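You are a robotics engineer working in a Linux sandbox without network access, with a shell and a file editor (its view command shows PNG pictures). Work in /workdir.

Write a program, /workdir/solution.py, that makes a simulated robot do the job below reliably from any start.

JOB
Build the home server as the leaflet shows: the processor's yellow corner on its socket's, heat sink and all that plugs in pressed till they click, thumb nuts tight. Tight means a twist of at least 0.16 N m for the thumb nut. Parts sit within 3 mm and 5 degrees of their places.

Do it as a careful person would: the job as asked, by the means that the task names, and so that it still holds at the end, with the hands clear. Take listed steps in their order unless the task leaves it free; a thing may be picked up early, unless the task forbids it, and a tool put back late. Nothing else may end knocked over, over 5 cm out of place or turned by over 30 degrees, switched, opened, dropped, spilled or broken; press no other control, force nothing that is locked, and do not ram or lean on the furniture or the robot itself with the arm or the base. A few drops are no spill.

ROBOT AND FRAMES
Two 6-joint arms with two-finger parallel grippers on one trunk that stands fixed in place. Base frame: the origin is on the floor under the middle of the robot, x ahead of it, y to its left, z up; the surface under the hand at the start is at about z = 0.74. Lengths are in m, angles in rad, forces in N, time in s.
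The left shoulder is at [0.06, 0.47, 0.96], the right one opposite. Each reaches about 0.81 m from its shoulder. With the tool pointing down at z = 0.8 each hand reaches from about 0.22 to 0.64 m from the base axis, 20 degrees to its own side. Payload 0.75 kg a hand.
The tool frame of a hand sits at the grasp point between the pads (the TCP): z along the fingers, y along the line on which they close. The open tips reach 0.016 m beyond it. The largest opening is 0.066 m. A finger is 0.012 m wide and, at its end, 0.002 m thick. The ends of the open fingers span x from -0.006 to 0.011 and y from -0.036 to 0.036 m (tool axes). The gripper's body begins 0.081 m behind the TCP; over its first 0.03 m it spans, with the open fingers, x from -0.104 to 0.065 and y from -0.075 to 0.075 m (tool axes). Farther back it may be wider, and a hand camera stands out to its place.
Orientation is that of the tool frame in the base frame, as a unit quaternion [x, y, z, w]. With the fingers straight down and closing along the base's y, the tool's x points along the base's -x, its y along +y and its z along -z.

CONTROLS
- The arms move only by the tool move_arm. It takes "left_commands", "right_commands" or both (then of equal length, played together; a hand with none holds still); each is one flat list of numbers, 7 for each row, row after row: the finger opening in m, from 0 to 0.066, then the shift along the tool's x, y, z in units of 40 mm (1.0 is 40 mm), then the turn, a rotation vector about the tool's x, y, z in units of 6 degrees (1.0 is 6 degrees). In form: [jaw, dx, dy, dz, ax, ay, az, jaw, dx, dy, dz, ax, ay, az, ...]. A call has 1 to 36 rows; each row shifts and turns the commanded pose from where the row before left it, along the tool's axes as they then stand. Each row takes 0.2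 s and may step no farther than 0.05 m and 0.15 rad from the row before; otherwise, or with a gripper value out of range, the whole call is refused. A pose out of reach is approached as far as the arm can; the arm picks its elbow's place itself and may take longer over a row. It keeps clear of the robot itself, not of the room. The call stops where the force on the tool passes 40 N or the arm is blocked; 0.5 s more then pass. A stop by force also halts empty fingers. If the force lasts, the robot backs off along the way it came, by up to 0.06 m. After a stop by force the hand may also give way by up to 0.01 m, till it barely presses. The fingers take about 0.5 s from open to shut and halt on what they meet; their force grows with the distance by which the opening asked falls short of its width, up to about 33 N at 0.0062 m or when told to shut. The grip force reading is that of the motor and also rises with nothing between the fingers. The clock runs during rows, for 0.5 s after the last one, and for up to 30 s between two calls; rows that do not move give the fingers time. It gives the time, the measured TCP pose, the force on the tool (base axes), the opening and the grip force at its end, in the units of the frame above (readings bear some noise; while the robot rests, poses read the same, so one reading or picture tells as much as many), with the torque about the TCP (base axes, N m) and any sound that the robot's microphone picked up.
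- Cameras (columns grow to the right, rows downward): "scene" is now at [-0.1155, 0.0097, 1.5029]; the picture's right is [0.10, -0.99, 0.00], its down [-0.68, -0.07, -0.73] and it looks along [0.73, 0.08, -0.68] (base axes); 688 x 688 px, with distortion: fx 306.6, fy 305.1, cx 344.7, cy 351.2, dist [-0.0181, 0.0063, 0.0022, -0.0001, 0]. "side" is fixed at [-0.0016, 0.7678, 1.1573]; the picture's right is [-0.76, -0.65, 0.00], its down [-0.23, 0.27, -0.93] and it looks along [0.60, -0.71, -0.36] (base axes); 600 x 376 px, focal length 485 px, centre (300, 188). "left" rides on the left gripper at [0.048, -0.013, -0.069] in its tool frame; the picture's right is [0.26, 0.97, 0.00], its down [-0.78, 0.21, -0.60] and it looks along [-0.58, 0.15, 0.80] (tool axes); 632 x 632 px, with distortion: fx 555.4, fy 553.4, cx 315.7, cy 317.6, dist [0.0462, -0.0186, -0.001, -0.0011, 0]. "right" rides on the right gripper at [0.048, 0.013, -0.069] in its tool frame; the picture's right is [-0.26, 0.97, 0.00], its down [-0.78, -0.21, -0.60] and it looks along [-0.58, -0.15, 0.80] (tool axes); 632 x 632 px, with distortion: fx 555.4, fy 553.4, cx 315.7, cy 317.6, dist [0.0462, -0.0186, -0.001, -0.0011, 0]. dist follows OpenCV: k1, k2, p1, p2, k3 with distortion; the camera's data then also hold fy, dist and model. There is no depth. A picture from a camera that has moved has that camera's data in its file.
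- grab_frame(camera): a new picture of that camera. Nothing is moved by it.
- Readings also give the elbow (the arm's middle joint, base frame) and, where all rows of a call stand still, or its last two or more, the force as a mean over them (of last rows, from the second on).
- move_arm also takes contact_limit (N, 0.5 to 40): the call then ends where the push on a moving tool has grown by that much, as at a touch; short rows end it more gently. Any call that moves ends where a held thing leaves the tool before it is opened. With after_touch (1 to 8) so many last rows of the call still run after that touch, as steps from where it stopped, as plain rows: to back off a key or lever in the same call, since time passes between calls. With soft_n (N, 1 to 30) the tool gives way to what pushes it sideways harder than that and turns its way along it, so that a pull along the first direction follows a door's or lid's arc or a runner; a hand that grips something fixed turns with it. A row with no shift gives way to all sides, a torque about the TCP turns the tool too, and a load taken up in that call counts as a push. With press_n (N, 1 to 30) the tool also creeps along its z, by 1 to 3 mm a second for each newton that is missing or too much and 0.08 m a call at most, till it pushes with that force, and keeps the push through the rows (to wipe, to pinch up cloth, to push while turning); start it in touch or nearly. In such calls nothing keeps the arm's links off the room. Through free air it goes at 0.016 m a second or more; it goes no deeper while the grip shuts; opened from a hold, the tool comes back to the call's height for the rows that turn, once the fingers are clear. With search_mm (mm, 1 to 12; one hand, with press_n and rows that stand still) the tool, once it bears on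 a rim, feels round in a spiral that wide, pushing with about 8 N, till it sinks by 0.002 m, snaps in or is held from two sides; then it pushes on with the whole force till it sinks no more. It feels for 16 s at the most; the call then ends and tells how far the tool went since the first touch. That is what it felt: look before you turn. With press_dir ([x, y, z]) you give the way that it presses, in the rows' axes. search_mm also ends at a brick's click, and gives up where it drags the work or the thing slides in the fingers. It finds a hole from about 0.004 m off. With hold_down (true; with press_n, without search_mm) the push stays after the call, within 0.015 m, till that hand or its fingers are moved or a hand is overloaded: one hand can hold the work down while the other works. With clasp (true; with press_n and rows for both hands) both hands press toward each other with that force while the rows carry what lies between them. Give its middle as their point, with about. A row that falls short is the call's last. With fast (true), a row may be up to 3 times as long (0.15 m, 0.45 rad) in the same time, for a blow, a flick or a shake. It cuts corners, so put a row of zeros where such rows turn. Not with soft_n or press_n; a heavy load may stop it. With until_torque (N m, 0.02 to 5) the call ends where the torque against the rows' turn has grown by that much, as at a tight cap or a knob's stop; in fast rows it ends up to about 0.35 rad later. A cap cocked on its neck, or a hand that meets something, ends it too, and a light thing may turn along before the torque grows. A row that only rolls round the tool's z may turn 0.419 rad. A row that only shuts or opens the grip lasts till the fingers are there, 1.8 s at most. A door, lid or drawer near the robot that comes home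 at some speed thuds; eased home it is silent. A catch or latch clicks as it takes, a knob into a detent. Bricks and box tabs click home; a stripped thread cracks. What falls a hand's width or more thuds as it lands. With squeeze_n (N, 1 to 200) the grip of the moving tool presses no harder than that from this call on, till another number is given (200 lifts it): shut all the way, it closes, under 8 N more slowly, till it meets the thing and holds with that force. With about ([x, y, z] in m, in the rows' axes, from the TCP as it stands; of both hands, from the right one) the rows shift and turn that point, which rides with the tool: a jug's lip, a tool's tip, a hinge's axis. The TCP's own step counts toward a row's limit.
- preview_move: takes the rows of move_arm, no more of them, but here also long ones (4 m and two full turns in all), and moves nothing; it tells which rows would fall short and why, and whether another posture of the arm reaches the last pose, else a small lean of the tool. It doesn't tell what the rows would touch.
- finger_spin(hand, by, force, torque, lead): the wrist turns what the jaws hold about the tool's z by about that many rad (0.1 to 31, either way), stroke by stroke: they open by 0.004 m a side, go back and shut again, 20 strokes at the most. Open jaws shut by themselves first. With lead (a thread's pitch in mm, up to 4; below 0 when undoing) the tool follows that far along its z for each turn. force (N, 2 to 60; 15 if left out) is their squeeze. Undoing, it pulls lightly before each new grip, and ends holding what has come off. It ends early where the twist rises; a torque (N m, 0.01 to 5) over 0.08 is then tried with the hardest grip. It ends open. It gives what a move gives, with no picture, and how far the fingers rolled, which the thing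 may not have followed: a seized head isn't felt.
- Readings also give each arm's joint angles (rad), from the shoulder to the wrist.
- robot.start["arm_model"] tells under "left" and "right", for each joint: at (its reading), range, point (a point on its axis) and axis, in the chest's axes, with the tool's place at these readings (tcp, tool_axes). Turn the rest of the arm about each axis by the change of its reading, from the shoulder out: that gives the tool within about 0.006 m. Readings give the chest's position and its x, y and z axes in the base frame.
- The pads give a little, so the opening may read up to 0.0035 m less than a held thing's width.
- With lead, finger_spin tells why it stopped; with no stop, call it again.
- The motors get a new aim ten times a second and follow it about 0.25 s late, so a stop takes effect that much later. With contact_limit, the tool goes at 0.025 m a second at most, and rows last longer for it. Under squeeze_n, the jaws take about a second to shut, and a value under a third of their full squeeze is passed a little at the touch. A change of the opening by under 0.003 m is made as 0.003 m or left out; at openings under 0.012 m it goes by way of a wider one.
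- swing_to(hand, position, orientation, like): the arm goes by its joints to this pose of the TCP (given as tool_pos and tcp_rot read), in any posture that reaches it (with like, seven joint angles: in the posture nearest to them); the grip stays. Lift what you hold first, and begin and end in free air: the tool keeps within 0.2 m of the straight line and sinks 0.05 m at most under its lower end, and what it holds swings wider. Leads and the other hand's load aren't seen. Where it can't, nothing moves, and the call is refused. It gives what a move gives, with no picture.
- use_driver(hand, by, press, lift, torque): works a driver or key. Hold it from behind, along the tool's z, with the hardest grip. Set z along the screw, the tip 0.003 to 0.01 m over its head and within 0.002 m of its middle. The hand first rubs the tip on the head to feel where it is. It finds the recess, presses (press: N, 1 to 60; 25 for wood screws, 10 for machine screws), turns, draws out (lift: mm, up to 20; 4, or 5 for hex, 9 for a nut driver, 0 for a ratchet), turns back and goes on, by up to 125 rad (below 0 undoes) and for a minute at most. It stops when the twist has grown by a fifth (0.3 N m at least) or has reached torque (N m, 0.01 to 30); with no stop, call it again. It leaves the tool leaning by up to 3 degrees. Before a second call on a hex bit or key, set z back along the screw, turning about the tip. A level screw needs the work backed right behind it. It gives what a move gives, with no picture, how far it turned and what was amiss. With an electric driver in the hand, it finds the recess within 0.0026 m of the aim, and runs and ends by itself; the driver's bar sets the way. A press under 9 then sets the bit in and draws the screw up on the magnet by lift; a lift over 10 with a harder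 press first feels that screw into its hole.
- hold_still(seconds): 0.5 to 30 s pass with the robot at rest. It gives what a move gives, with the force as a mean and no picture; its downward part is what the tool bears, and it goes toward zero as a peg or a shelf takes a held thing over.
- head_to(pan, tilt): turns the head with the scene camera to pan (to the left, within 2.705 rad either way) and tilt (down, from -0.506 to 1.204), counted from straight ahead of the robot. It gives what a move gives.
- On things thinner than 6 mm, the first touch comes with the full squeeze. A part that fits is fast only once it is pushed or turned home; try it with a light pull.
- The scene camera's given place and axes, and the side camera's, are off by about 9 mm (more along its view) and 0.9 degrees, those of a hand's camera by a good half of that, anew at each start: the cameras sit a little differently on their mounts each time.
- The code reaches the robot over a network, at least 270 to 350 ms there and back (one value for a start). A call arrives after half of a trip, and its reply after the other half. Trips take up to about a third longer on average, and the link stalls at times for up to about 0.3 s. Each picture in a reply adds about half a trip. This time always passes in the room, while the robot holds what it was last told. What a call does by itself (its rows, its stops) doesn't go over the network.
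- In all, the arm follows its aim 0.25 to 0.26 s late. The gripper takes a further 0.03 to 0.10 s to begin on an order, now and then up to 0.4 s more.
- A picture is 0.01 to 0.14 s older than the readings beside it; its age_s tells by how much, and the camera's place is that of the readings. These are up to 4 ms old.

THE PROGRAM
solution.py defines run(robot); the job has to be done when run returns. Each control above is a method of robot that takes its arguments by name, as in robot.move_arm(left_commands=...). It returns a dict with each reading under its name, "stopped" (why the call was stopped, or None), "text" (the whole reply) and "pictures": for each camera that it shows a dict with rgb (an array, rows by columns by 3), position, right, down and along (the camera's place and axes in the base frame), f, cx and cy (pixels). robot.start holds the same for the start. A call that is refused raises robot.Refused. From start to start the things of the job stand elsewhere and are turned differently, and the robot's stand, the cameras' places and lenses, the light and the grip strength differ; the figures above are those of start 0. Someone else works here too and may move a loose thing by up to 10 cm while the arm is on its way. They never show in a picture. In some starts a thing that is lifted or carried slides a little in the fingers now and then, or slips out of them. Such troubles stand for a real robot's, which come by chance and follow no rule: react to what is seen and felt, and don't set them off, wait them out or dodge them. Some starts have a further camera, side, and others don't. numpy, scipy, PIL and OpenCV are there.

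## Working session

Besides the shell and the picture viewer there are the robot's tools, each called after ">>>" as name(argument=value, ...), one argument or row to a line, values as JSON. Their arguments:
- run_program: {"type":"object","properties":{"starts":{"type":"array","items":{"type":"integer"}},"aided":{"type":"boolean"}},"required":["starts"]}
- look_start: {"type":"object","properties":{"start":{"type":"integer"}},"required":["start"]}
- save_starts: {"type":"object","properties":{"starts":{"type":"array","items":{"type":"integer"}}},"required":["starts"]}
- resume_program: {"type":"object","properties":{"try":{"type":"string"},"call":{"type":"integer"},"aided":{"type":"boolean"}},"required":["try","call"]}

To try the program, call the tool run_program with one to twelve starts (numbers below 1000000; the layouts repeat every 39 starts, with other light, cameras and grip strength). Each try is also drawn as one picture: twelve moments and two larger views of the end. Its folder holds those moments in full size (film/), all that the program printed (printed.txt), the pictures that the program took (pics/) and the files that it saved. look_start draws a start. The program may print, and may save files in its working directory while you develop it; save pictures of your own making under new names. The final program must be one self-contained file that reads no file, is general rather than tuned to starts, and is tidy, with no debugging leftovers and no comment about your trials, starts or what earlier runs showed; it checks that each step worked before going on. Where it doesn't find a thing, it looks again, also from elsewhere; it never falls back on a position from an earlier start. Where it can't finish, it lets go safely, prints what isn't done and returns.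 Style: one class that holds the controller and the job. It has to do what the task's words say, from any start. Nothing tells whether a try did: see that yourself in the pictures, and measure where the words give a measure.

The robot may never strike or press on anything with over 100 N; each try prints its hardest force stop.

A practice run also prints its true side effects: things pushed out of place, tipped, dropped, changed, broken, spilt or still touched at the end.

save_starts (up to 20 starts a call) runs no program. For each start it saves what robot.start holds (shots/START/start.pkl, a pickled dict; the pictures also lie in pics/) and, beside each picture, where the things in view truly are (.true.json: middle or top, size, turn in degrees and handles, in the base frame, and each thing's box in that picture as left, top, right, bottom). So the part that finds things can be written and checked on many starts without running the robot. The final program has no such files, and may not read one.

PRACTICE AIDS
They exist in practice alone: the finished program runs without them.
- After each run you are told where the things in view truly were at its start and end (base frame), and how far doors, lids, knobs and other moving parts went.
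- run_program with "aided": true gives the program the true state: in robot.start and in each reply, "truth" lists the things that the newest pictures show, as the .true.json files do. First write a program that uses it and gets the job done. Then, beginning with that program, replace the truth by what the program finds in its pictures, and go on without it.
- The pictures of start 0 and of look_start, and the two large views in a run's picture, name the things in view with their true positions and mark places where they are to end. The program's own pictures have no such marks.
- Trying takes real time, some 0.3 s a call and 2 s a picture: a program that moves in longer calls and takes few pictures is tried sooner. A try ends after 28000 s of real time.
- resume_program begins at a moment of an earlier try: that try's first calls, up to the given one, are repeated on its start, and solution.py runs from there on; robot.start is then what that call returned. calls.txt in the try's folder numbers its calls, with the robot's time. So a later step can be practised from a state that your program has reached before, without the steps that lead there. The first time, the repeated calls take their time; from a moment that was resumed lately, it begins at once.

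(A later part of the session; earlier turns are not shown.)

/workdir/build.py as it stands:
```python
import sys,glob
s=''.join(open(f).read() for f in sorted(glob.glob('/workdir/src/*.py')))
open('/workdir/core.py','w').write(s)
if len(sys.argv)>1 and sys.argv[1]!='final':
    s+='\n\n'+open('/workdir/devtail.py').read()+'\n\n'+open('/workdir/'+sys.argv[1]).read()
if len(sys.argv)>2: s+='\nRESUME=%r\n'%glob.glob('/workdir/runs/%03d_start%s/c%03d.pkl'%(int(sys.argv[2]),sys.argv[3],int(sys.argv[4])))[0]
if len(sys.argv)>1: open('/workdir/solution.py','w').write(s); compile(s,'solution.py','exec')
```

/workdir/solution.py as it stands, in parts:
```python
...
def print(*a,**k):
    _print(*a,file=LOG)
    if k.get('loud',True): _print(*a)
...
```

```bash
cd /workdir && cat src/70_job.py devtail.py; cat pr.sh
```

```text
    # ------------------------------------------------------------ the thumb nuts

    def roll(self, side, opening, angle, step=0.41, **options):
        """Sets the fingers, then rolls the tool about its own axis to an angle, counted clockwise from mid-range."""
        way = np.sign(self.chain[side]["axis"][5] @ self.chain[side]["tool"][:3, 2])
        self.jaw[side] = opening
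        by = angle - way * self.aim[side][5]
        count = int(abs(by) / step) + 1
        rows = [opening, 0, 0, 0, 0, 0, 0] + [opening, 0, 0, 0, 0, 0, by / count / (6 * DEG)] * count
        reply = self.call("move_arm", **{f"{side}_commands": rows}, **options)
        self.aim[side] = self.angles[side] if reply["stopped"] else np.r_[self.aim[side][:5], way * angle]
        self.asked[side] = np.r_[self.asked[side][:5], self.angles[side][5]]
        return reply

    def centre_on(self, side, name, aside=0.0012):
        """Puts the open fingers evenly round a nut on its post, which then lies aside of the tool's axis."""
        axes = rot("z", yaw_of(self.where(side) @ frame(axes=DOWN))) @ DOWN
        goal = frame(self.goal_of(name)[:3, 3] + 0.0215 * UP, axes) @ frame((-aside, 0, 0))
        self.settle(side, goal, within=1.3 * MM, lean=3 * DEG)
        if self.trend[side][LIFTING].any():
            # With their commands still leading, shoulder and elbow would creep on while the wrist rolls.
            self.trend[side] = np.where(LIFTING, 0, self.trend[side])
            at_rest = self.angles[side] + self.sag[side] + self.strain(side, PINCH, -UP)
            self.play({side: [np.where(LIFTING, at_rest, self.aim[side])]}, step=0.02, still=0)

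    def twist_of(self, side, name, angle):
        """The torque that a nut bears: what a short turn takes with it in the fingers, less what it takes without."""
        self.set_jaw(side, NUT_OPENING)
        self.see(self.look(other(side)), "chassis", [spread_of((1.5, 1.5, 0, 0, 0, 0.5))], 0.33)
        self.centre_on(side, name)
        self.roll(side, NUT_OPENING, angle - 0.2)
        self.centre_on(side, name, PINCH[0])
        idle = self.roll(side, NUT_OPENING, angle, 0.08)[f"{side}_moment"][2]
        torque = self.roll(side, 0, angle + 0.34, 0.08)[f"{side}_moment"][2] - idle
        if self.gap[side] < 0.018:
            raise Trouble(f"the {name} is not on its post")
        return torque

    def tighten(self, side, name, twists):
        """Gives a nut that has stopped a few short, hard turns; tells by the twists so far whether it is tight."""
        for angle in (-0.34, -0.17, 0.0):
            twists.append(self.twist_of(side, name, angle))
            if twists[-1] > 1.35 * TIGHT or sum(torque > TIGHT for torque in twists) > 1:
                return True
            if max(twists) < TIGHT / 2:
                break
        return False

    def screw_down(self, side, name):
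        """Turns a nut down its post, stroke by stroke, till it is tight; as it seats, the fingers may roll off it."""
        brisk, twists = min(4, self.rise_of(name) / MM - 1.5), []
        if self.where(side)[2, 2] > -np.cos(5 * DEG):
            self.set_jaw(side, NUT_OPENING)
            self.centre_on(side, name)
        for stroke in range(13):
            self.roll(side, NUT_OPENING, -2.8)
            self.centre_on(side, name)
            stopped = self.roll(side, 0, 2.8, 0.41 if stroke < brisk else 0.17, until_torque=0.15)["stopped"]
            if (stopped or self.gap[side] < 0.0215) and self.tighten(side, name, twists):
                self.set_jaw(side, NUT_OPENING)
                self.believe(name, self.bound[name][1], spread_of((0.4, 0.4, 2, 0.5, 0.5, 1)), "chassis")
                return
        raise Trouble(f"the {name} does not get tight")

    def pass_over(self, name):
        """Lays a nut on the front of the cover, where the right hand can take it."""
        if not self.held["left"]:
            self.park("right")
            across = np.clip(self.where("chassis")[1, 3] / MM, -60, 60)
            self.fetch("left", name, "chassis", spot((across, -70, 130)))
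        self.set_down("left", name)

    # ------------------------------------------------------------ the job

    def fit(self, name):
        """Takes a part from wherever it is to its seat and makes it fast."""
        side, kind = hand_for(name), kind_of(name)
        if kind == "nut" and side == "right" and self.parent[name] not in ("chassis", side):
            self.pass_over(name)
        if kind in REACH:
            self.park(other(side))
        else:
            self.watch(other(side), name)
        if self.held[side] and not self.entered(name) and not self.suit_goal(side, name) and kind == "tube":
            self.put_back(side, name)
        if not self.held[side]:
            self.fetch(side, name, "chassis", spot(PARTS[name]["seat"]))
        if not self.entered(name):
            self.heard = ""
            self.carry_over(side, name)
            self.enter(side, name)
        elif kind in REACH:
            self.watch(other(side), name)
        if kind == "tube":
            self.run_down(side, name)
        elif kind == "cover":
            self.bed_down(side, name)
        elif kind in PLUGS:
            self.press_home(side, name)
        tool = self.where(side)
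        self.aim_aside(name, 0)
        self.let_go(side, name)
        if kind == "nut":
            self.screw_down(side, name)
        self.lift(side, 0.042, start=None if kind == "nut" else tool)
        seated = self.sits(side if kind == "processor" else other(side), name)
        if kind in PLUGS and not self.has_clicked():
            raise Trouble(f"the {name} has not clicked")
        if not (seated or self.has_clicked() or self.sits(side, name)):
            raise Trouble(f"the {name} does not sit in its place")
        self.believe(name, spot(PARTS[name]["seat"]), spread_of((0.4, 0.4, 0.2, 0.2, 0.2, 0.4)), "chassis")
        self.fitted.add(name)
        self.nested.update({name} - {"clear cover"})

    def lose(self, side):
        """Notes that a part has left the fingers; it is expected on whatever was under it."""
        name, self.held[side] = self.held[side], None
        part = PARTS[name]
        on_chassis, on_tray = (inv(self.where(support)) @ self.where(name) for support in ("chassis", part["on"]))
        if norm(on_chassis[:2, 3] - spot(part["seat"])[:2, 3]) < 0.005:
            support, place = "chassis", spot(part["seat"])
        elif "clear cover" in self.fitted and (np.abs(on_chassis[:2, 3]) < (0.115, 0.095)).all():
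            support, place = "chassis", lying(*on_chassis[:2, 3], 0, part["seat"][2] * MM)
        elif norm(on_tray[:2, 3] - spot(part["home"])[:2, 3]) < 0.01:
            support, place = part["on"], lying(*on_tray[:2, 3], yaw_of(on_tray), part["home"][2] * MM)
        else:
            support, place = part["on"], lying(*on_tray[:2, 3], yaw_of(on_tray), 0.003)
        self.believe(name, place, spread_of((2, 2, 2.5, 1, 1, 2)), support)

    def withdraw(self, side):
        """Takes a hand up and away from whatever it touches."""
        self.relax(side)
        name = self.held[side]
        if name and not self.still_holds(side):
            self.lose(side)
        elif name and self.entered(name):
            self.let_go(side, name)
        if not self.held[side] and self.jaw[side] == 0:
            self.set_jaw(side, self.gap[side] + 0.012)
        if self.where(side)[2, 3] < TABLE_Z + 0.22:
            if self.held[side]:
                self.lift(side, 0.05)
            else:
                self.back_off(side)

    def regroup(self, name):
        """Gets the hands free after a mishap and finds the chassis and a part anew."""
        for side in SIDES:
            self.withdraw(side)
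        for side in SIDES:
            self.park(side)
        self.locate(self.look("scene"), "chassis", 0.3)
        self.find("right" if self.held["left"] else "left", "chassis")
        self.confirmed = {"chassis"}
        if name and name not in self.held.values():
            side = hand_for(name) if self.parent[name] == "chassis" else SIDES[TRAYS.index(self.parent[name])]
            self.park(other(side))
            before = self.where(name)
            self.find(side, name)
            if norm(apart(self.where(name), before)[:2]) < 0.005:
                self.confirmed.add(name)

    def persist(self, step, name=None):
        """Does a step of the job; after a mishap it looks again and takes the step up from there."""
        self.confirmed, self.misses = set(), 0
        for attempt in range(9):
            try:
                if attempt:
                    self.regroup(name)
                return step()
            except Trouble as trouble:
                print(f"Trouble: {trouble}")
        raise Trouble(f"the {name} could not be fitted" if name else "the trays could not be put back")

    def install(self, names):
        if not any(self.held.values()):
            self.stage(names)
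            self.make_way(names[0])
        self.fit(names[0])

    def give_up(self):
        """Lays down whatever the hands hold and takes them clear."""
        busy = list(SIDES)
        for side in SIDES * 3:
            try:
                if side in busy:
                    self.withdraw(side)
                    if self.held[side]:
                        self.put_back(side, self.held[side])
                    self.park(side)
                    busy.remove(side)
            except (Trouble, self.robot.Refused) as trouble:
                print(f"The {side} hand is not yet clear: {trouble}")

    def build(self):
        names = [name for name in PARTS if name not in self.fitted]
        try:
            self.survey()
            while names:
                self.persist(lambda: self.install(names), names[0])
                names.pop(0)
            self.persist(self.tidy_up)
            for side in SIDES:
                self.park(side)
            print("The server is built.")
        except (Trouble, self.robot.Refused) as trouble:
            self.give_up()
            print(f"Stopped: {trouble}. Not done: {', '.join(names) or 'tidying up'}.")


def run(robot):
    ServerBuilder(robot).build()
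import pickle, time, sys, traceback
sys.path.insert(0,'/workdir')
np.set_printoptions(suppress=True,precision=1,linewidth=200)
def mm(v): return np.array2string(np.asarray(v)/UNITS[:len(v)],precision=1,floatmode='fixed').replace('\n','')
LOG=open('dev.txt','w',buffering=1)
_print=print
def print(*a,**k):
    _print(*a,file=LOG)
    if k.get('loud',True): _print(*a)
class Spy:
    def __init__(s,r): s.r=r; s.start=r.start; s.Refused=r.Refused; s.n=0; s.truth=r.start.get('truth'); s.log=[]; s.t=0; s.spent={}
    def __getattr__(s,k):
        f=getattr(s.r,k)
        def g(**a):
            s.n+=1; t0=time.time(); r=f(**a); s.spent[k]=s.spent.get(k,0)+time.time()-t0
            if r.get('truth'): s.truth=r['truth']
            if 't' in r: s.t=r['t']
            s.last={x:y for x,y in r.items() if x not in('pictures','truth')}
            s.log.append((k,a,s.last))
            if r.get('stopped'): print('   !call',s.n,k,r['stopped'][:130],loud='torque' not in r['stopped'])
            if r.get('heard'): print('   !heard',s.n,str(r['heard'])[:100],loud='snap' not in str(r['heard']))
            return r
        return g
class Dev(ServerBuilder):
    keep=True
    def __init__(s,robot):
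        s.np=0; s.t0=time.time(); s.pic=None
        if 'RESUME' in globals() and robot.start['t']>1:
            s.robot=Spy(robot); st,n,s.robot.start=pickle.load(open(RESUME,'rb')); s.__dict__.update(st); s.robot.n=n; s.cache={}; s.note(robot.start)
        else: super().__init__(Spy(robot))
    def mark(s,tag=''):
        pickle.dump((s.state(),s.robot.n,{k:v for k,v in s.robot.start.items() if k!='pictures'}),open('c%03d.pkl'%s.robot.n,'wb')); s.say('MARK',tag)
    def say(s,*a,loud=False): print('[%d t%.0f r%.0f]'%(s.robot.n,s.robot.t,time.time()-s.t0),*a,loud=loud)
    def state(s): return {k:v for k,v in s.__dict__.items() if k not in('robot','cache','pic','t0','stand_')}
    def look(s,camera):
        pic=super().look(camera); s.np+=1; pic['n']=s.np
        pic['show']=(255*(pic['rgb']/255.)**0.65).astype(np.uint8)
        if s.keep:
            st=s.state(); st['cov']=st['cov'].astype(np.float32); st.pop('stand')
            pickle.dump(({**{k:v for k,v in pic.items() if k not in('show','rgb','hidden')},'jpg':cv2.imencode('.jpg',pic['rgb'],[1,97])[1],'hid':cv2.imencode('.png',pic['hidden'])[1] if 'hidden' in pic else None},st,s.robot.truth),open('p%03d.pkl'%s.np,'wb'))
        cv2.imwrite('o%03d.jpg'%s.np,pic['show'][:,:,::-1],[1,80])
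        return pic
    def match(s,pic,name,extra=0.0):
        f=super().match(pic,name,extra)
        s.say(' pic',pic['n'],pic['camera'][:5],name,'share %.2f count %d'%(f['share'],f['count']),'move',mm(f['move']))
        return f
    def accept(s,f):
        super().accept(f); pic=s.pic
        if 'edges' in f:
            for (u,v),h in zip(pixels(pic,carry(f['pose'],f['edges']['points'])),f['hit']): cv2.circle(pic['show'],(int(u*16),int(v*16)),12,(0,255,255) if h>0.4 else (255,0,0),-1,cv2.LINE_AA,4)
            cv2.imwrite('o%03d.jpg'%pic['n'],pic['show'][:,:,::-1],[1,80])
    def see(s,pic,*a,**k): s.pic=pic; return super().see(pic,*a,**k)
    def hunt(s,pic,name,*a,**k):
        s.pic=pic; old=s.where(name) if name in s.value else None; r=super().hunt(pic,name,*a,**k)
        s.say('HUNT',pic['n'],name,r,mm(apart(s.where(name),old)) if r and old is not None else '',loud=bool(r and old is not None and norm(apart(s.where(name),old)[:2])>0.012)); return r
    def settle(s,side,goal,*a,**k):
        n=s.robot.n; e=apart(goal,s.where(side)); r=super().settle(side,goal,*a,**k)
        s.say(' settle',s.robot.n-n,mm(e),'->',mm(apart(goal,s.where(side))))
        return r
    def bear(s,side,pose,point,force,**k):
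        r=super().bear(side,pose,point,force,**k); force=force[0]
        s.say(' bear',np.asarray(force),'F',np.array(r.get(side+'_mean force')),s.rel(s.held[side]) if s.held[side] else mm(apart(s.where(side),pose)),'gap %.1f'%(s.gap[side]*1e3))
        return r
    def route(s,*a):
        r=super().route(*a)
        if r[0]>0.2: s.say(' TRAVEL risk %.2f'%r[0])
        return r
    def strain(s,side,point,force):
        if point is PINCH: s.say('  haul',side,'pull',force[:2],'F',s.force[side],'gap %.1f'%(s.gap[side]*1e3),'at',mm(carry(s.where(side),PINCH)))
        return super().strain(side,point,force)
    def choose_holds(s,sides,name,path,o):
        c,g=super().choose_holds(sides,name,path,o); s.say('HOLD',name,c,'of',len(path),*['%s %s tilt %.0f'%(x,mm(T[:3,3]),np.arccos(-T[2,2])/DEG) for x,T in g.items()],'goal',mm(path[-1][:2,3]),'%.1f'%(yaw_of(path[-1])/DEG)); return c,g
    def choose_grip(s,side,name,place):
        r=super().choose_grip(side,name,place); s.say('GRIP',side,name,'merit %.2f'%r[0],mm(r[1][:3,3]),'tilt %.0f'%(np.arccos(-r[1][2,2])/DEG)); return r
    def shove(s,name,*goal):
        s.mark('shove '+name); super().shove(name,*goal); s.pos(name)
    def install(s,names):
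        s.mark('install '+names[0]); super().install(names); s.tr(names[0])
    def tidy_up(s): s.mark('tidy'); super().tidy_up()
    def regroup(s,name): s.say('REGROUP',name,loud=True); s.mark('regroup'); super().regroup(name)
    def survey(s):
        if not s.home: super().survey()
        s.say('edge %.3f'%s.table_edge); s.pos('chassis','parts tray','cover tray','clear cover'); s.calib()
    def sits(s,camera,name):
        r=super().sits(camera,name); s.say('SITS',name,r,s.rel(name)); return r
    def screw_down(s,side,name): s.mark('screw '+name); super().screw_down(side,name)
    def roll(s,side,opening,angle,*a,**k):
        r=super().roll(side,opening,angle,*a,**k)
        s.say(' roll jaw %.0f to %.2f q6 %.3f Mz %.2f gap %.1f'%(opening*1e3,angle,s.angles[side][5],r[side+'_moment'][2],s.gap[side]*1e3),'stop' if r['stopped'] else ''); return r
    def twist_of(s,side,name,a):
        r=super().twist_of(side,name,a); s.say('TWIST %.2f'%r,name); return r
    def pos(s,*names):
        for n in names: T=s.where(n); s.say('POS',n,mm(T[:3,3]),'yaw %.1f tilt %.1f'%(yaw_of(T)/DEG,np.arccos(min(T[2,2],1))/DEG))
    def calib(s):
        for side in SIDES:
            sd=np.sqrt(np.diag(s.cov)); s.say(side,'joints',s.value[side+' joints']/DEG,'sd',np.round(sd[s.index[side+' joints']]/DEG,2).tolist(),'eye',mm(s.value[side+' camera'][:3,3]))
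    def rel(s,name): return mm(untwist(inv(s.goal_of(name))@s.where(name)))
    def tr(s,name):
        T=s.robot.truth or []; ch=[t for t in T if t['name']=='server chassis']
        for t in T:
            if t['name'] in name and ch: s.say('   truth',t['name'],t['yaw'],t['tilt'],'in chassis',mm(carry(inv(lying(*ch[0]['centre'][:2],ch[0]['yaw']*DEG)),t['centre'])))
    def end(s): pickle.dump(s.robot.log,open('log.pkl','wb')); s.say('end',{k:int(v) for k,v in s.robot.spent.items()},'cpu %.0f'%time.process_time(),loud=True)
def run(robot):
    print(time.ctime(),loud=False); d=Dev(robot)
    try: experiment(d)
    except Exception: print(traceback.format_exc())
    d.end()
#!/bin/bash
# pr.sh RUN START [from-pattern] [exclude-pattern]
d=/workdir/runs/$(printf %03d $1)_start$2; f=$d/dev.txt; [ -f $f ] || f=$d/printed.txt
sed -n "/${3:-.}/,\$p" $f | grep -Ev "${4:-zzzz}" | sed 's/ sd \[[^]]*\]//; s/  */ /g; s/\[ /[/g; s/ t[0-9]* r[0-9]*\]/]/; s/ share//; s/ count / /' | cut -c1-150
```

```bash
cd /workdir && python3 build.py e10.py && grep -c "aim_aside" solution.py && tail -3 solution.py && df -h . | tail -1 && du -sh runs && nproc && python3 -c "
print([(n,n%39) for n in range(233,275)])"
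```

```text
3


def experiment(d): d.build()
/dev/vda        252G   11G   71G  14% /
9.2G	runs
2
[(233, 38), (234, 0), (235, 1), (236, 2), (237, 3), (238, 4), (239, 5), (240, 6), (241, 7), (242, 8), (243, 9), (244, 10), (245, 11), (246, 12), (247, 13), (248, 14), (249, 15), (250, 16), (251, 17), (252, 18), (253, 19), (254, 20), (255, 21), (256, 22), (257, 23), (258, 24), (259, 25), (260, 26), (261, 27), (262, 28), (263, 29), (264, 30), (265, 31), (266, 32), (267, 33), (268, 34), (269, 35), (270, 36), (271, 37), (272, 38), (273, 0), (274, 1)]
```

>>> run_program(
  starts=[177,212,233,243,244,246,247,249,251,255,261,262],
)

```text
start 177: the program ran to its end; ended at 2168 s after 959 calls; force stops 0; side effects: none; picture: runs/043_start177/film.png
truly, at the start (base frame, m): server chassis middle [0.542, 0.078, 0.81], turned -93.0 degrees; processor middle [0.55, 0.28, 0.758], turned -84.0 degrees; spacer tube middle [0.651, -0.114, 0.803], turned -92.0 degrees; spacer tube middle [0.649, -0.174, 0.803], turned -92.0 degrees; spacer tube middle [0.646, -0.234, 0.803], turned -92.0 degrees; spacer tube middle [0.644, -0.294, 0.803], turned -92.0 degrees; clear cover middle [0.5, -0.198, 0.771], turned -92.0 degrees; heat sink middle [0.434, 0.423, 0.759], turned -84.0 degrees; memory module middle [0.531, 0.459, 0.762], turned -84.0 degrees; memory module middle [0.535, 0.419, 0.762], turned -84.0 degrees; boot stick middle [0.644, 0.29, 0.765], turned -84.0 degrees; network card middle [0.539, 0.38, 0.775], turned -84.0 degrees; controller card middle [0.544, 0.34, 0.777], turned -84.0 degrees; red drive middle [0.634, 0.39, 0.797], turned -84.0 degrees; yellow drive middle [0.625, 0.469, 0.797], turned -84.0 degrees; blue drive middle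 [0.638, 0.35, 0.797], turned -84.0 degrees
truly, at the end (base frame, m): server chassis middle [0.447, 0.066, 0.81], turned -87.0 degrees; processor middle [0.405, 0.116, 0.763], turned -87.0 degrees; spacer tube middle [0.525, 0.172, 0.807], turned -17.0 degrees; spacer tube middle [0.534, -0.033, 0.807], turned -115.0 degrees; spacer tube middle [0.361, 0.164, 0.807], turned -30.0 degrees; spacer tube middle [0.37, -0.04, 0.807], turned -14.0 degrees; clear cover middle [0.447, 0.066, 0.879], turned -87.0 degrees; heat sink middle [0.405, 0.116, 0.781], turned -87.0 degrees; memory module middle [0.408, 0.056, 0.774], turned -87.0 degrees; memory module middle [0.409, 0.029, 0.774], turned -87.0 degrees; boot stick middle [0.485, 0.144, 0.777], turned -87.0 degrees; network card middle [0.411, 0.0, 0.788], turned -88.0 degrees; controller card middle [0.491, -0.004, 0.789], turned -87.0 degrees; red drive middle [0.486, 0.113, 0.81], turned -87.0 degrees; yellow drive middle [0.488, 0.085, 0.81], turned -88.0 degrees; blue drive middle [0.489, 0.057, 0.809], turned -88.0 degrees
The server is built.
[959 t2168 r2072] end {'move_arm': 1333, 'grab_frame': 194} cpu 239

start 212: the program ran to its end; ended at 2412 s after 1054 calls; force stops 0; side effects: none; picture: runs/043_start212/film.png
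truly, at the start (base frame, m): server chassis middle [0.465, -0.07, 0.81], turned -90.0 degrees; processor middle [0.45, 0.12, 0.758], turned -90.0 degrees; spacer tube middle [0.526, -0.248, 0.803], turned -92.0 degrees; spacer tube middle [0.525, -0.308, 0.803], turned -92.0 degrees; spacer tube middle [0.523, -0.368, 0.803], turned -92.0 degrees; spacer tube middle [0.521, -0.428, 0.803], turned -92.0 degrees; clear cover middle [0.376, -0.333, 0.771], turned -92.0 degrees; heat sink middle [0.35, 0.275, 0.759], turned -90.0 degrees; memory module middle [0.45, 0.3, 0.762], turned -90.0 degrees; memory module middle [0.45, 0.26, 0.762], turned -90.0 degrees; boot stick middle [0.545, 0.12, 0.765], turned -90.0 degrees; network card middle [0.45, 0.22, 0.775], turned -90.0 degrees; controller card middle [0.45, 0.18, 0.777], turned -90.0 degrees; red drive middle [0.545, 0.22, 0.797], turned -90.0 degrees; yellow drive middle [0.545, 0.3, 0.797], turned -90.0 degrees; blue drive middle [0.545, 0.18, 0.797], turned -90.0 degrees
truly, at the end (base frame, m): server chassis middle [0.358, -0.043, 0.81], turned -95.0 degrees; processor middle [0.322, 0.012, 0.763], turned -95.0 degrees; spacer tube middle [0.448, 0.051, 0.807], turned -8.0 degrees; spacer tube middle [0.431, -0.152, 0.807], turned -30.0 degrees; spacer tube middle [0.285, 0.065, 0.807], turned 104.0 degrees; spacer tube middle [0.267, -0.138, 0.807], turned -21.0 degrees; clear cover middle [0.358, -0.043, 0.879], turned -95.0 degrees; heat sink middle [0.322, 0.012, 0.781], turned -95.0 degrees; memory module middle [0.317, -0.048, 0.774], turned -95.0 degrees; memory module middle [0.315, -0.075, 0.774], turned -95.0 degrees; boot stick middle [0.405, 0.029, 0.777], turned -95.0 degrees; network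 card middle [0.312, -0.104, 0.787], turned -95.0 degrees; controller card middle [0.392, -0.119, 0.789], turned -95.0 degrees; red drive middle [0.402, -0.002, 0.81], turned -95.0 degrees; yellow drive middle [0.4, -0.03, 0.81], turned -95.0 degrees; blue drive middle [0.398, -0.058, 0.81], turned -95.0 degrees
   !call 814 move_arm stopped in row 34 (right hand): the held thing left the tool; the commanded pose is now the measured one
   !call 1026 move_arm stopped in row 3 (right hand): the arm was blocked; the commanded pose is now the measured one
The server is built.
[1054 t2412 r2242] end {'move_arm': 1407, 'grab_frame': 217} cpu 269

start 233: the program ran to its end; ended at 2471 s after 1083 calls; force stops 0; side effects: none; picture: runs/043_start233/film.png
truly, at the start (base frame, m): server chassis middle [0.445, -0.125, 0.81], turned -86.0 degrees; processor middle [0.446, 0.073, 0.758], turned -91.0 degrees; spacer tube middle [0.554, -0.314, 0.803], turned -90.0 degrees; spacer tube middle [0.555, -0.374, 0.803], turned -90.0 degrees; spacer tube middle [0.555, -0.434, 0.803], turned -90.0 degrees; spacer tube middle [0.555, -0.494, 0.803], turned -90.0 degrees; clear cover middle [0.392, -0.428, 0.771], turned -90.0 degrees; heat sink middle [0.348, 0.229, 0.759], turned -91.0 degrees; memory module middle [0.448, 0.253, 0.762], turned -91.0 degrees; memory module middle [0.448, 0.213, 0.762], turned -91.0 degrees; boot stick middle [0.541, 0.071, 0.765], turned -91.0 degrees; network card middle [0.447, 0.173, 0.775], turned -91.0 degrees; controller card middle [0.447, 0.133, 0.777], turned -91.0 degrees; red drive middle [0.542, 0.171, 0.797], turned -91.0 degrees; yellow drive middle [0.543, 0.251, 0.797], turned -91.0 degrees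; blue drive middle [0.542, 0.131, 0.797], turned -91.0 degrees
truly, at the end (base frame, m): server chassis middle [0.355, -0.132, 0.81], turned -86.0 degrees; processor middle [0.311, -0.082, 0.763], turned -86.0 degrees; spacer tube middle [0.43, -0.025, 0.807], turned 21.0 degrees; spacer tube middle [0.444, -0.228, 0.807], turned -86.0 degrees; spacer tube middle [0.266, -0.036, 0.807], turned 111.0 degrees; spacer tube middle [0.28, -0.239, 0.807], turned 4.0 degrees; clear cover middle [0.356, -0.133, 0.879], turned 94.0 degrees; heat sink middle [0.312, -0.083, 0.781], turned -86.0 degrees; memory module middle [0.316, -0.143, 0.774], turned -86.0 degrees; memory module middle [0.317, -0.169, 0.774], turned -86.0 degrees; boot stick middle [0.391, -0.053, 0.777], turned -86.0 degrees; network card middle [0.319, -0.198, 0.787], turned -86.0 degrees; controller card middle [0.401, -0.201, 0.789], turned -86.0 degrees; red drive middle [0.393, -0.084, 0.81], turned -86.0 degrees; yellow drive middle [0.395, -0.112, 0.81], turned -86.0 degrees; blue drive middle [0.397, -0.14, 0.81], turned -86.0 degrees
[35 t113 r249] HUNT 12 clear cover True [-15.3 -23.7   0.1  -0.1  -0.2  -0.3]
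   !call 1021 move_arm stopped in row 5 (right hand): the arm was blocked; the commanded pose is now the measured one
The server is built.
[1083 t2471 r2265] end {'move_arm': 1455, 'grab_frame': 218} cpu 267

start 243: the program ran to its end; ended at 2315 s after 1014 calls; force stops 0; side effects: none; picture: runs/043_start243/film.png
truly, at the start (base frame, m): server chassis middle [0.503, 0.076, 0.81], turned -95.0 degrees; processor middle [0.499, 0.281, 0.758], turned -87.0 degrees; spacer tube middle [0.58, -0.106, 0.803], turned -86.0 degrees; spacer tube middle [0.584, -0.165, 0.803], turned -86.0 degrees; spacer tube middle [0.588, -0.225, 0.803], turned -86.0 degrees; spacer tube middle [0.593, -0.285, 0.803], turned -86.0 degrees; clear cover middle [0.429, -0.227, 0.771], turned -178.0 degrees; heat sink middle [0.392, 0.431, 0.759], turned -87.0 degrees; memory module middle [0.49, 0.461, 0.762], turned -87.0 degrees; memory module middle [0.492, 0.421, 0.762], turned -87.0 degrees; boot stick middle [0.594, 0.286, 0.765], turned -87.0 degrees; network card middle [0.494, 0.381, 0.775], turned -87.0 degrees; controller card middle [0.496, 0.341, 0.777], turned -87.0 degrees; red drive middle [0.589, 0.386, 0.797], turned -87.0 degrees; yellow drive middle [0.585, 0.466, 0.797], turned -87.0 degrees; blue drive middle [0.591, 0.346, 0.797], turned -87.0 degrees
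truly, at the end (base frame, m): server chassis middle [0.392, 0.067, 0.81], turned -86.0 degrees; processor middle [0.349, 0.115, 0.763], turned -86.0 degrees; spacer tube middle [0.467, 0.175, 0.807], turned -36.0 degrees; spacer tube middle [0.481, -0.03, 0.807], turned -113.0 degrees; spacer tube middle [0.304, 0.162, 0.807], turned 79.0 degrees; spacer tube middle [0.318, -0.041, 0.807], turned -13.0 degrees; clear cover middle [0.392, 0.066, 0.879], turned -86.0 degrees; heat sink middle [0.349, 0.116, 0.781], turned -87.0 degrees; memory module middle [0.353, 0.056, 0.774], turned -86.0 degrees; memory module middle [0.355, 0.029, 0.774], turned -86.0 degrees; boot stick middle [0.428, 0.145, 0.777], turned -86.0 degrees; network card middle [0.357, 0.0, 0.787], turned -86.0 degrees; controller card middle [0.438, -0.002, 0.789], turned -86.0 degrees; red drive middle [0.43, 0.114, 0.81], turned -86.0 degrees; yellow drive middle [0.432, 0.086, 0.81], turned -86.0 degrees; blue drive middle [0.434, 0.058, 0.81], turned -86.0 degrees
[35 t100 r166] HUNT 12 clear cover True [ -9.6 -20.8   0.2  -0.1  -0.2 -91.8]
Trouble: the processor does not sit in its place
[94 t228 r280] REGROUP processor
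   !call 983 move_arm stopped in row 3 (left hand): the arm was blocked; the commanded pose is now the measured one
The server is built.
[1014 t2315 r2132] end {'move_arm': 1375, 'grab_frame': 217} cpu 233

start 244: the program ran to its end; ended at 2312 s after 1013 calls; force stops 0; side effects: none; picture: runs/043_start244/film.png
truly, at the start (base frame, m): server chassis middle [0.382, 0.027, 0.81], turned 98.0 degrees; processor middle [0.428, 0.233, 0.758], turned -97.0 degrees; spacer tube middle [0.553, -0.155, 0.803], turned -90.0 degrees; spacer tube middle [0.553, -0.215, 0.803], turned -90.0 degrees; spacer tube middle [0.553, -0.275, 0.803], turned -90.0 degrees; spacer tube middle [0.553, -0.335, 0.803], turned -90.0 degrees; clear cover middle [0.418, -0.246, 0.771], turned 91.0 degrees; heat sink middle [0.347, 0.399, 0.759], turned -97.0 degrees; memory module middle [0.45, 0.412, 0.762], turned -97.0 degrees; memory module middle [0.445, 0.372, 0.762], turned -97.0 degrees; boot stick middle [0.522, 0.222, 0.765], turned -97.0 degrees; network card middle [0.44, 0.332, 0.775], turned -97.0 degrees; controller card middle [0.435, 0.292, 0.777], turned -97.0 degrees; red drive middle [0.534, 0.321, 0.797], turned -97.0 degrees; yellow drive middle [0.544, 0.4, 0.797], turned -97.0 degrees; blue drive middle [0.53, 0.281, 0.797], turned -97.0 degrees
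truly, at the end (base frame, m): server chassis middle [0.363, 0.025, 0.81], turned -90.0 degrees; processor middle [0.323, 0.076, 0.763], turned -90.0 degrees; spacer tube middle [0.445, 0.127, 0.807], turned 1.0 degrees; spacer tube middle [0.445, -0.076, 0.807], turned -42.0 degrees; spacer tube middle [0.281, 0.126, 0.807], turned -104.0 degrees; spacer tube middle [0.282, -0.077, 0.807], turned -18.0 degrees; clear cover middle [0.364, 0.026, 0.879], turned 90.0 degrees; heat sink middle [0.323, 0.077, 0.781], turned -90.0 degrees; memory module middle [0.324, 0.017, 0.774], turned -90.0 degrees; memory module middle [0.324, -0.01, 0.774], turned -90.0 degrees; boot stick middle [0.404, 0.101, 0.777], turned -90.0 degrees; network card middle [0.324, -0.039, 0.787], turned -90.0 degrees; controller card middle [0.404, -0.047, 0.789], turned -90.0 degrees; red drive middle [0.404, 0.07, 0.81], turned -90.0 degrees; yellow drive middle [0.404, 0.042, 0.81], turned -90.0 degrees; blue drive middle [0.404, 0.014, 0.81], turned -90.0 degrees
The server is built.
[1013 t2311 r2137] end {'move_arm': 1357, 'grab_frame': 198} cpu 251

start 246: the program ran to its end; ended at 2631 s after 1202 calls; force stops 0; side effects: none; picture: runs/043_start246/film.png
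truly, at the start (base frame, m): server chassis middle [0.532, 0.028, 0.81], turned -83.0 degrees; processor middle [0.526, 0.224, 0.758], turned -92.0 degrees; spacer tube middle [0.635, -0.167, 0.803], turned -89.0 degrees; spacer tube middle [0.636, -0.227, 0.803], turned -89.0 degrees; spacer tube middle [0.638, -0.287, 0.803], turned -89.0 degrees; spacer tube middle [0.639, -0.347, 0.803], turned -89.0 degrees; clear cover middle [0.468, -0.33, 0.771], turned -172.0 degrees; heat sink middle [0.43, 0.382, 0.759], turned -92.0 degrees; memory module middle [0.531, 0.404, 0.762], turned -92.0 degrees; memory module middle [0.53, 0.364, 0.762], turned -92.0 degrees; boot stick middle [0.621, 0.221, 0.765], turned -92.0 degrees; network card middle [0.529, 0.324, 0.775], turned -92.0 degrees; controller card middle [0.528, 0.284, 0.777], turned -92.0 degrees; red drive middle [0.624, 0.321, 0.797], turned -92.0 degrees; yellow drive middle [0.626, 0.401, 0.797], turned -92.0 degrees; blue drive middle [0.623, 0.281, 0.797], turned -92.0 degrees
truly, at the end (base frame, m): server chassis middle [0.443, 0.044, 0.81], turned -86.0 degrees; processor middle [0.399, 0.092, 0.763], turned -86.0 degrees; spacer tube middle [0.517, 0.152, 0.807], turned 10.0 degrees; spacer tube middle [0.532, -0.052, 0.807], turned -115.0 degrees; spacer tube middle [0.353, 0.139, 0.807], turned -26.0 degrees; spacer tube middle [0.368, -0.064, 0.807], turned 5.0 degrees; clear cover middle [0.443, 0.044, 0.879], turned -86.0 degrees; heat sink middle [0.399, 0.093, 0.781], turned -86.0 degrees; memory module middle [0.403, 0.033, 0.774], turned -86.0 degrees; memory module middle [0.405, 0.006, 0.774], turned -86.0 degrees; boot stick middle [0.478, 0.123, 0.777], turned -86.0 degrees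; network card middle [0.407, -0.023, 0.787], turned -86.0 degrees; controller card middle [0.488, -0.025, 0.789], turned -86.0 degrees; red drive middle [0.48, 0.092, 0.81], turned -86.0 degrees; yellow drive middle [0.482, 0.064, 0.81], turned -86.0 degrees; blue drive middle [0.484, 0.036, 0.809], turned -86.0 degrees
[35 t112 r244] HUNT 12 clear cover True [-22.3 -69.0   0.0  -0.4  -0.0  96.7]
   !call 1054 move_arm stopped in row 5 (left hand): the arm was blocked; the commanded pose is now the measured one
The server is built.
[1202 t2631 r2399] end {'move_arm': 1583, 'grab_frame': 220} cpu 265

start 247: the program ran to its end; ended at 2566 s after 1184 calls; force stops 1, the hardest at 40 N; side effects: none; picture: runs/043_start247/film.png
truly, at the start (base frame, m): server chassis middle [0.513, -0.132, 0.81], turned 172.0 degrees; processor middle [0.483, 0.082, 0.758], turned -92.0 degrees; spacer tube middle [0.609, -0.311, 0.803], turned -90.0 degrees; spacer tube middle [0.609, -0.371, 0.803], turned -90.0 degrees; spacer tube middle [0.609, -0.431, 0.803], turned -90.0 degrees; spacer tube middle [0.609, -0.491, 0.803], turned -90.0 degrees; clear cover middle [0.461, -0.4, 0.771], turned -90.0 degrees; heat sink middle [0.389, 0.241, 0.759], turned -92.0 degrees; memory module middle [0.49, 0.262, 0.762], turned -92.0 degrees; memory module middle [0.488, 0.222, 0.762], turned -92.0 degrees; boot stick middle [0.578, 0.078, 0.765], turned -92.0 degrees; network card middle [0.487, 0.182, 0.775], turned -92.0 degrees; controller card middle [0.485, 0.142, 0.777], turned -92.0 degrees; red drive middle [0.582, 0.178, 0.797], turned -92.0 degrees; yellow drive middle [0.585, 0.258, 0.797], turned -92.0 degrees; blue drive middle [0.58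, 0.138, 0.797], turned -92.0 degrees
truly, at the end (base frame, m): server chassis middle [0.387, -0.12, 0.81], turned -87.0 degrees; processor middle [0.344, -0.07, 0.763], turned -87.0 degrees; spacer tube middle [0.464, -0.014, 0.807], turned 42.0 degrees; spacer tube middle [0.474, -0.218, 0.807], turned -29.0 degrees; spacer tube middle [0.3, -0.022, 0.807], turned 20.0 degrees; spacer tube middle [0.31, -0.226, 0.807], turned 3.0 degrees; clear cover middle [0.387, -0.12, 0.879], turned -87.0 degrees; heat sink middle [0.344, -0.07, 0.781], turned -87.0 degrees; memory module middle [0.347, -0.13, 0.774], turned -87.0 degrees; memory module middle [0.348, -0.157, 0.774], turned -87.0 degrees; boot stick middle [0.424, -0.042, 0.777], turned -87.0 degrees; network card middle [0.35, -0.186, 0.787], turned -87.0 degrees; controller card middle [0.431, -0.19, 0.789], turned -87.0 degrees; red drive middle [0.426, -0.073, 0.809], turned -88.0 degrees; yellow drive middle [0.427, -0.101, 0.81], turned -87.0 degrees; blue drive middle [0.428, -0.129, 0.81], turned -87.0 degrees
   !call 434 move_arm stopped in row 3 (left hand): the force on the tool passed its limit at 40 N (the readings are from after the stop); the commanded
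   !heard 540 pop
The server is built.
[1184 t2565 r2348] end {'move_arm': 1550, 'grab_frame': 214} cpu 264

start 249: the program ran to its end; ended at 2852 s after 1301 calls; force stops 0; side effects: none; picture: runs/043_start249/film.png
truly, at the start (base frame, m): server chassis middle [0.534, -0.127, 0.81], turned 10.0 degrees; processor middle [0.533, 0.075, 0.758], turned -92.0 degrees; spacer tube middle [0.643, -0.306, 0.803], turned -89.0 degrees; spacer tube middle [0.645, -0.366, 0.803], turned -89.0 degrees; spacer tube middle [0.647, -0.426, 0.803], turned -89.0 degrees; spacer tube middle [0.648, -0.485, 0.803], turned -89.0 degrees; clear cover middle [0.498, -0.399, 0.771], turned -89.0 degrees; heat sink middle [0.439, 0.234, 0.759], turned -92.0 degrees; memory module middle [0.539, 0.255, 0.762], turned -92.0 degrees; memory module middle [0.538, 0.215, 0.762], turned -92.0 degrees; boot stick middle [0.628, 0.072, 0.765], turned -92.0 degrees; network card middle [0.537, 0.175, 0.775], turned -92.0 degrees; controller card middle [0.535, 0.135, 0.777], turned -92.0 degrees; red drive middle [0.632, 0.172, 0.797], turned -92.0 degrees; yellow drive middle [0.634, 0.252, 0.797], turned -92.0 degrees; blue drive middle [0.63, 0.132, 0.797], turned -92.0 degrees
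truly, at the end (base frame, m): server chassis middle [0.444, -0.107, 0.81], turned -93.0 degrees; processor middle [0.407, -0.052, 0.763], turned -93.0 degrees; spacer tube middle [0.532, -0.01, 0.807], turned -46.0 degrees; spacer tube middle [0.52, -0.214, 0.807], turned -91.0 degrees; spacer tube middle [0.368, 0.0, 0.807], turned -12.0 degrees; spacer tube middle [0.356, -0.204, 0.807], turned -93.0 degrees; clear cover middle [0.445, -0.108, 0.879], turned -93.0 degrees; heat sink middle [0.407, -0.053, 0.781], turned -94.0 degrees; memory module middle [0.404, -0.113, 0.774], turned -93.0 degrees; memory module middle [0.402, -0.139, 0.774], turned -93.0 degrees; boot stick middle [0.489, -0.033, 0.777], turned -93.0 degrees; network card middle [0.4, -0.168, 0.787], turned -93.0 degrees; controller card middle [0.481, -0.181, 0.789], turned -93.0 degrees; red drive middle [0.488, -0.064, 0.81], turned -93.0 degrees; yellow drive middle [0.486, -0.092, 0.81], turned -93.0 degrees; blue drive middle [0.484, -0.12, 0.81], turned -93.0 degrees
Trouble: the clear cover is not where it was
[723 t1518 r1442] REGROUP clear cover
   !call 1232 move_arm stopped in row 4 (right hand): the arm was blocked; the commanded pose is now the measured one
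[1241 t2728 r2448] HUNT 197 chassis True [ 5.9 22.6  0.0  0.0  0.0 -5.1]
The server is built.
[1301 t2852 r2547] end {'move_arm': 1712, 'grab_frame': 229} cpu 278

start 251: the program ran to its end; ended at 2488 s after 1111 calls; force stops 0; side effects: none; picture: runs/043_start251/film.png
truly, at the start (base frame, m): server chassis middle [0.465, -0.07, 0.81], turned -90.0 degrees; processor middle [0.45, 0.12, 0.758], turned -90.0 degrees; spacer tube middle [0.526, -0.248, 0.803], turned -92.0 degrees; spacer tube middle [0.524, -0.308, 0.803], turned -92.0 degrees; spacer tube middle [0.523, -0.368, 0.803], turned -92.0 degrees; spacer tube middle [0.521, -0.428, 0.803], turned -92.0 degrees; clear cover middle [0.376, -0.334, 0.771], turned -92.0 degrees; heat sink middle [0.35, 0.275, 0.759], turned -90.0 degrees; memory module middle [0.45, 0.3, 0.762], turned -90.0 degrees; memory module middle [0.45, 0.26, 0.762], turned -90.0 degrees; boot stick middle [0.545, 0.12, 0.765], turned -90.0 degrees; network card middle [0.45, 0.22, 0.775], turned -90.0 degrees; controller card middle [0.45, 0.18, 0.777], turned -90.0 degrees; red drive middle [0.545, 0.22, 0.797], turned -90.0 degrees; yellow drive middle [0.545, 0.3, 0.797], turned -90.0 degrees; blue drive middle [0.545, 0.18, 0.797], turned -90.0 degrees
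truly, at the end (base frame, m): server chassis middle [0.362, -0.044, 0.81], turned -96.0 degrees; processor middle [0.327, 0.012, 0.763], turned -96.0 degrees; spacer tube middle [0.454, 0.048, 0.807], turned -9.0 degrees; spacer tube middle [0.432, -0.154, 0.807], turned -29.0 degrees; spacer tube middle [0.292, 0.066, 0.807], turned 104.0 degrees; spacer tube middle [0.269, -0.137, 0.807], turned -23.0 degrees; clear cover middle [0.362, -0.045, 0.879], turned -96.0 degrees; heat sink middle [0.327, 0.012, 0.781], turned -97.0 degrees; memory module middle [0.321, -0.048, 0.774], turned -96.0 degrees; memory module middle [0.318, -0.075, 0.774], turned -96.0 degrees; boot stick middle [0.411, 0.027, 0.777], turned -96.0 degrees; network card middle [0.315, -0.104, 0.787], turned -96.0 degrees; controller card middle [0.394, -0.12, 0.789], turned -96.0 degrees; red drive middle [0.407, -0.004, 0.81], turned -96.0 degrees; yellow drive middle [0.404, -0.032, 0.81], turned -96.0 degrees; blue drive middle [0.401, -0.06, 0.81], turned -96.0 degrees
Trouble: the processor does not sit in its place
[106 t256 r341] REGROUP processor
   !call 1083 move_arm stopped in row 3 (right hand): the arm was blocked; the commanded pose is now the measured one
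The server is built.
[1111 t2488 r2278] end {'move_arm': 1461, 'grab_frame': 222} cpu 261

start 255: the program ran to its end; ended at 2520 s after 1184 calls; force stops 0; side effects: none; picture: runs/043_start255/film.png
truly, at the start (base frame, m): server chassis middle [0.542, 0.078, 0.81], turned -93.0 degrees; processor middle [0.55, 0.28, 0.758], turned -84.0 degrees; spacer tube middle [0.651, -0.114, 0.803], turned -92.0 degrees; spacer tube middle [0.649, -0.174, 0.803], turned -92.0 degrees; spacer tube middle [0.646, -0.234, 0.803], turned -92.0 degrees; spacer tube middle [0.644, -0.294, 0.803], turned -92.0 degrees; clear cover middle [0.5, -0.198, 0.771], turned -92.0 degrees; heat sink middle [0.434, 0.423, 0.759], turned -84.0 degrees; memory module middle [0.531, 0.459, 0.762], turned -84.0 degrees; memory module middle [0.535, 0.419, 0.762], turned -84.0 degrees; boot stick middle [0.644, 0.29, 0.765], turned -84.0 degrees; network card middle [0.539, 0.38, 0.775], turned -84.0 degrees; controller card middle [0.544, 0.34, 0.777], turned -84.0 degrees; red drive middle [0.634, 0.39, 0.797], turned -84.0 degrees; yellow drive middle [0.625, 0.469, 0.797], turned -84.0 degrees; blue drive middle [0.638, 0.35, 0.797], turned -84.0 degrees
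truly, at the end (base frame, m): server chassis middle [0.448, 0.067, 0.81], turned -87.0 degrees; processor middle [0.406, 0.116, 0.763], turned -87.0 degrees; spacer tube middle [0.525, 0.173, 0.807], turned 2.0 degrees; spacer tube middle [0.535, -0.032, 0.807], turned -113.0 degrees; spacer tube middle [0.362, 0.165, 0.807], turned -30.0 degrees; spacer tube middle [0.371, -0.039, 0.807], turned -1.0 degrees; clear cover middle [0.449, 0.067, 0.879], turned -87.0 degrees; heat sink middle [0.406, 0.117, 0.781], turned -87.0 degrees; memory module middle [0.408, 0.057, 0.774], turned -87.0 degrees; memory module middle [0.41, 0.03, 0.774], turned -87.0 degrees; boot stick middle [0.485, 0.145, 0.778], turned -87.0 degrees; network card middle [0.412, 0.001, 0.787], turned -87.0 degrees; controller card middle [0.492, -0.003, 0.789], turned -87.0 degrees; red drive middle [0.487, 0.114, 0.81], turned -87.0 degrees; yellow drive middle [0.488, 0.086, 0.81], turned -87.0 degrees; blue drive middle [0.49, 0.058, 0.81], turned -87.0 degrees
The server is built.
[1184 t2519 r2293] end {'move_arm': 1495, 'grab_frame': 219} cpu 261

start 261: the program ran to its end; ended at 2737 s after 1199 calls; force stops 0; side effects: none; picture: runs/043_start261/film.png
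truly, at the start (base frame, m): server chassis middle [0.481, -0.119, 0.81], turned 15.0 degrees; processor middle [0.54, 0.073, 0.758], turned -91.0 degrees; spacer tube middle [0.625, -0.316, 0.803], turned -88.0 degrees; spacer tube middle [0.627, -0.376, 0.803], turned -88.0 degrees; spacer tube middle [0.629, -0.436, 0.803], turned -88.0 degrees; spacer tube middle [0.631, -0.496, 0.803], turned -88.0 degrees; clear cover middle [0.46, -0.436, 0.771], turned -176.0 degrees; heat sink middle [0.443, 0.23, 0.759], turned -91.0 degrees; memory module middle [0.543, 0.253, 0.762], turned -91.0 degrees; memory module middle [0.543, 0.213, 0.762], turned -91.0 degrees; boot stick middle [0.635, 0.072, 0.765], turned -91.0 degrees; network card middle [0.542, 0.173, 0.775], turned -91.0 degrees; controller card middle [0.541, 0.133, 0.777], turned -91.0 degrees; red drive middle [0.637, 0.172, 0.797], turned -91.0 degrees; yellow drive middle [0.638, 0.252, 0.797], turned -91.0 degrees; blue drive middle [0.636, 0.132, 0.797], turned -91.0 degrees
truly, at the end (base frame, m): server chassis middle [0.449, -0.126, 0.81], turned -89.0 degrees; processor middle [0.408, -0.074, 0.763], turned -89.0 degrees; spacer tube middle [0.528, -0.022, 0.807], turned -3.0 degrees; spacer tube middle [0.533, -0.225, 0.807], turned -89.0 degrees; spacer tube middle [0.364, -0.025, 0.807], turned 2.0 degrees; spacer tube middle [0.37, -0.23, 0.807], turned 75.0 degrees; clear cover middle [0.45, -0.126, 0.879], turned -89.0 degrees; heat sink middle [0.408, -0.075, 0.781], turned -89.0 degrees; memory module middle [0.409, -0.135, 0.774], turned -89.0 degrees; memory module middle [0.41, -0.162, 0.774], turned -89.0 degrees; boot stick middle [0.488, -0.049, 0.777], turned -89.0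 degrees; network card middle [0.41, -0.191, 0.787], turned -89.0 degrees; controller card middle [0.491, -0.197, 0.789], turned -89.0 degrees; red drive middle [0.489, -0.08, 0.81], turned -89.0 degrees; yellow drive middle [0.489, -0.108, 0.81], turned -89.0 degrees; blue drive middle [0.49, -0.136, 0.81], turned -89.0 degrees
[35 t106 r196] HUNT 12 clear cover True [-20.8 -24.4   0.4   0.1  -0.1 -88.5]
The server is built.
[1199 t2737 r2477] end {'move_arm': 1673, 'grab_frame': 214} cpu 271

start 262: the program ran to its end; ended at 2460 s after 1114 calls; force stops 0; side effects: none; picture: runs/043_start262/film.png
truly, at the start (base frame, m): server chassis middle [0.545, 0.078, 0.81], turned -89.0 degrees; processor middle [0.523, 0.279, 0.758], turned -93.0 degrees; spacer tube middle [0.653, -0.105, 0.803], turned -90.0 degrees; spacer tube middle [0.653, -0.165, 0.803], turned -90.0 degrees; spacer tube middle [0.653, -0.225, 0.803], turned -90.0 degrees; spacer tube middle [0.653, -0.285, 0.803], turned -90.0 degrees; clear cover middle [0.505, -0.314, 0.769], turned -94.0 degrees; heat sink middle [0.432, 0.439, 0.759], turned -93.0 degrees; memory module middle [0.533, 0.459, 0.762], turned -93.0 degrees; memory module middle [0.531, 0.419, 0.762], turned -93.0 degrees; boot stick middle [0.618, 0.274, 0.765], turned -93.0 degrees; network card middle [0.529, 0.379, 0.775], turned -93.0 degrees; controller card middle [0.527, 0.339, 0.777], turned -93.0 degrees; red drive middle [0.624, 0.373, 0.797], turned -93.0 degrees; yellow drive middle [0.628, 0.453, 0.797], turned -93.0 degrees; blue drive middle [0.621, 0.334, 0.797], turned -93.0 degrees
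truly, at the end (base frame, m): server chassis middle [0.447, 0.068, 0.81], turned -87.0 degrees; processor middle [0.405, 0.118, 0.763], turned -87.0 degrees; spacer tube middle [0.525, 0.174, 0.807], turned -25.0 degrees; spacer tube middle [0.534, -0.031, 0.807], turned -104.0 degrees; spacer tube middle [0.36, 0.166, 0.807], turned -29.0 degrees; spacer tube middle [0.37, -0.038, 0.807], turned -103.0 degrees; clear cover middle [0.448, 0.069, 0.879], turned -87.0 degrees; heat sink middle [0.405, 0.118, 0.781], turned -87.0 degrees; memory module middle [0.407, 0.058, 0.774], turned -87.0 degrees; memory module middle [0.409, 0.031, 0.774], turned -87.0 degrees; boot stick middle [0.485, 0.146, 0.777], turned -87.0 degrees; network card middle [0.41, 0.002, 0.787], turned -87.0 degrees; controller card middle [0.491, -0.002, 0.789], turned -87.0 degrees; red drive middle [0.486, 0.115, 0.81], turned -87.0 degrees; yellow drive middle [0.488, 0.087, 0.81], turned -87.0 degrees; blue drive middle [0.489, 0.059, 0.81], turned -87.0 degrees
[35 t103 r217] HUNT 12 clear cover True [   1.2 -116.7   -3.3    7.4   -0.3   -3.5]
Trouble: the clear cover is not where it was
[702 t1452 r1396] REGROUP clear cover
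The server is built.
[1114 t2460 r2224] end {'move_arm': 1452, 'grab_frame': 212} cpu 242
```

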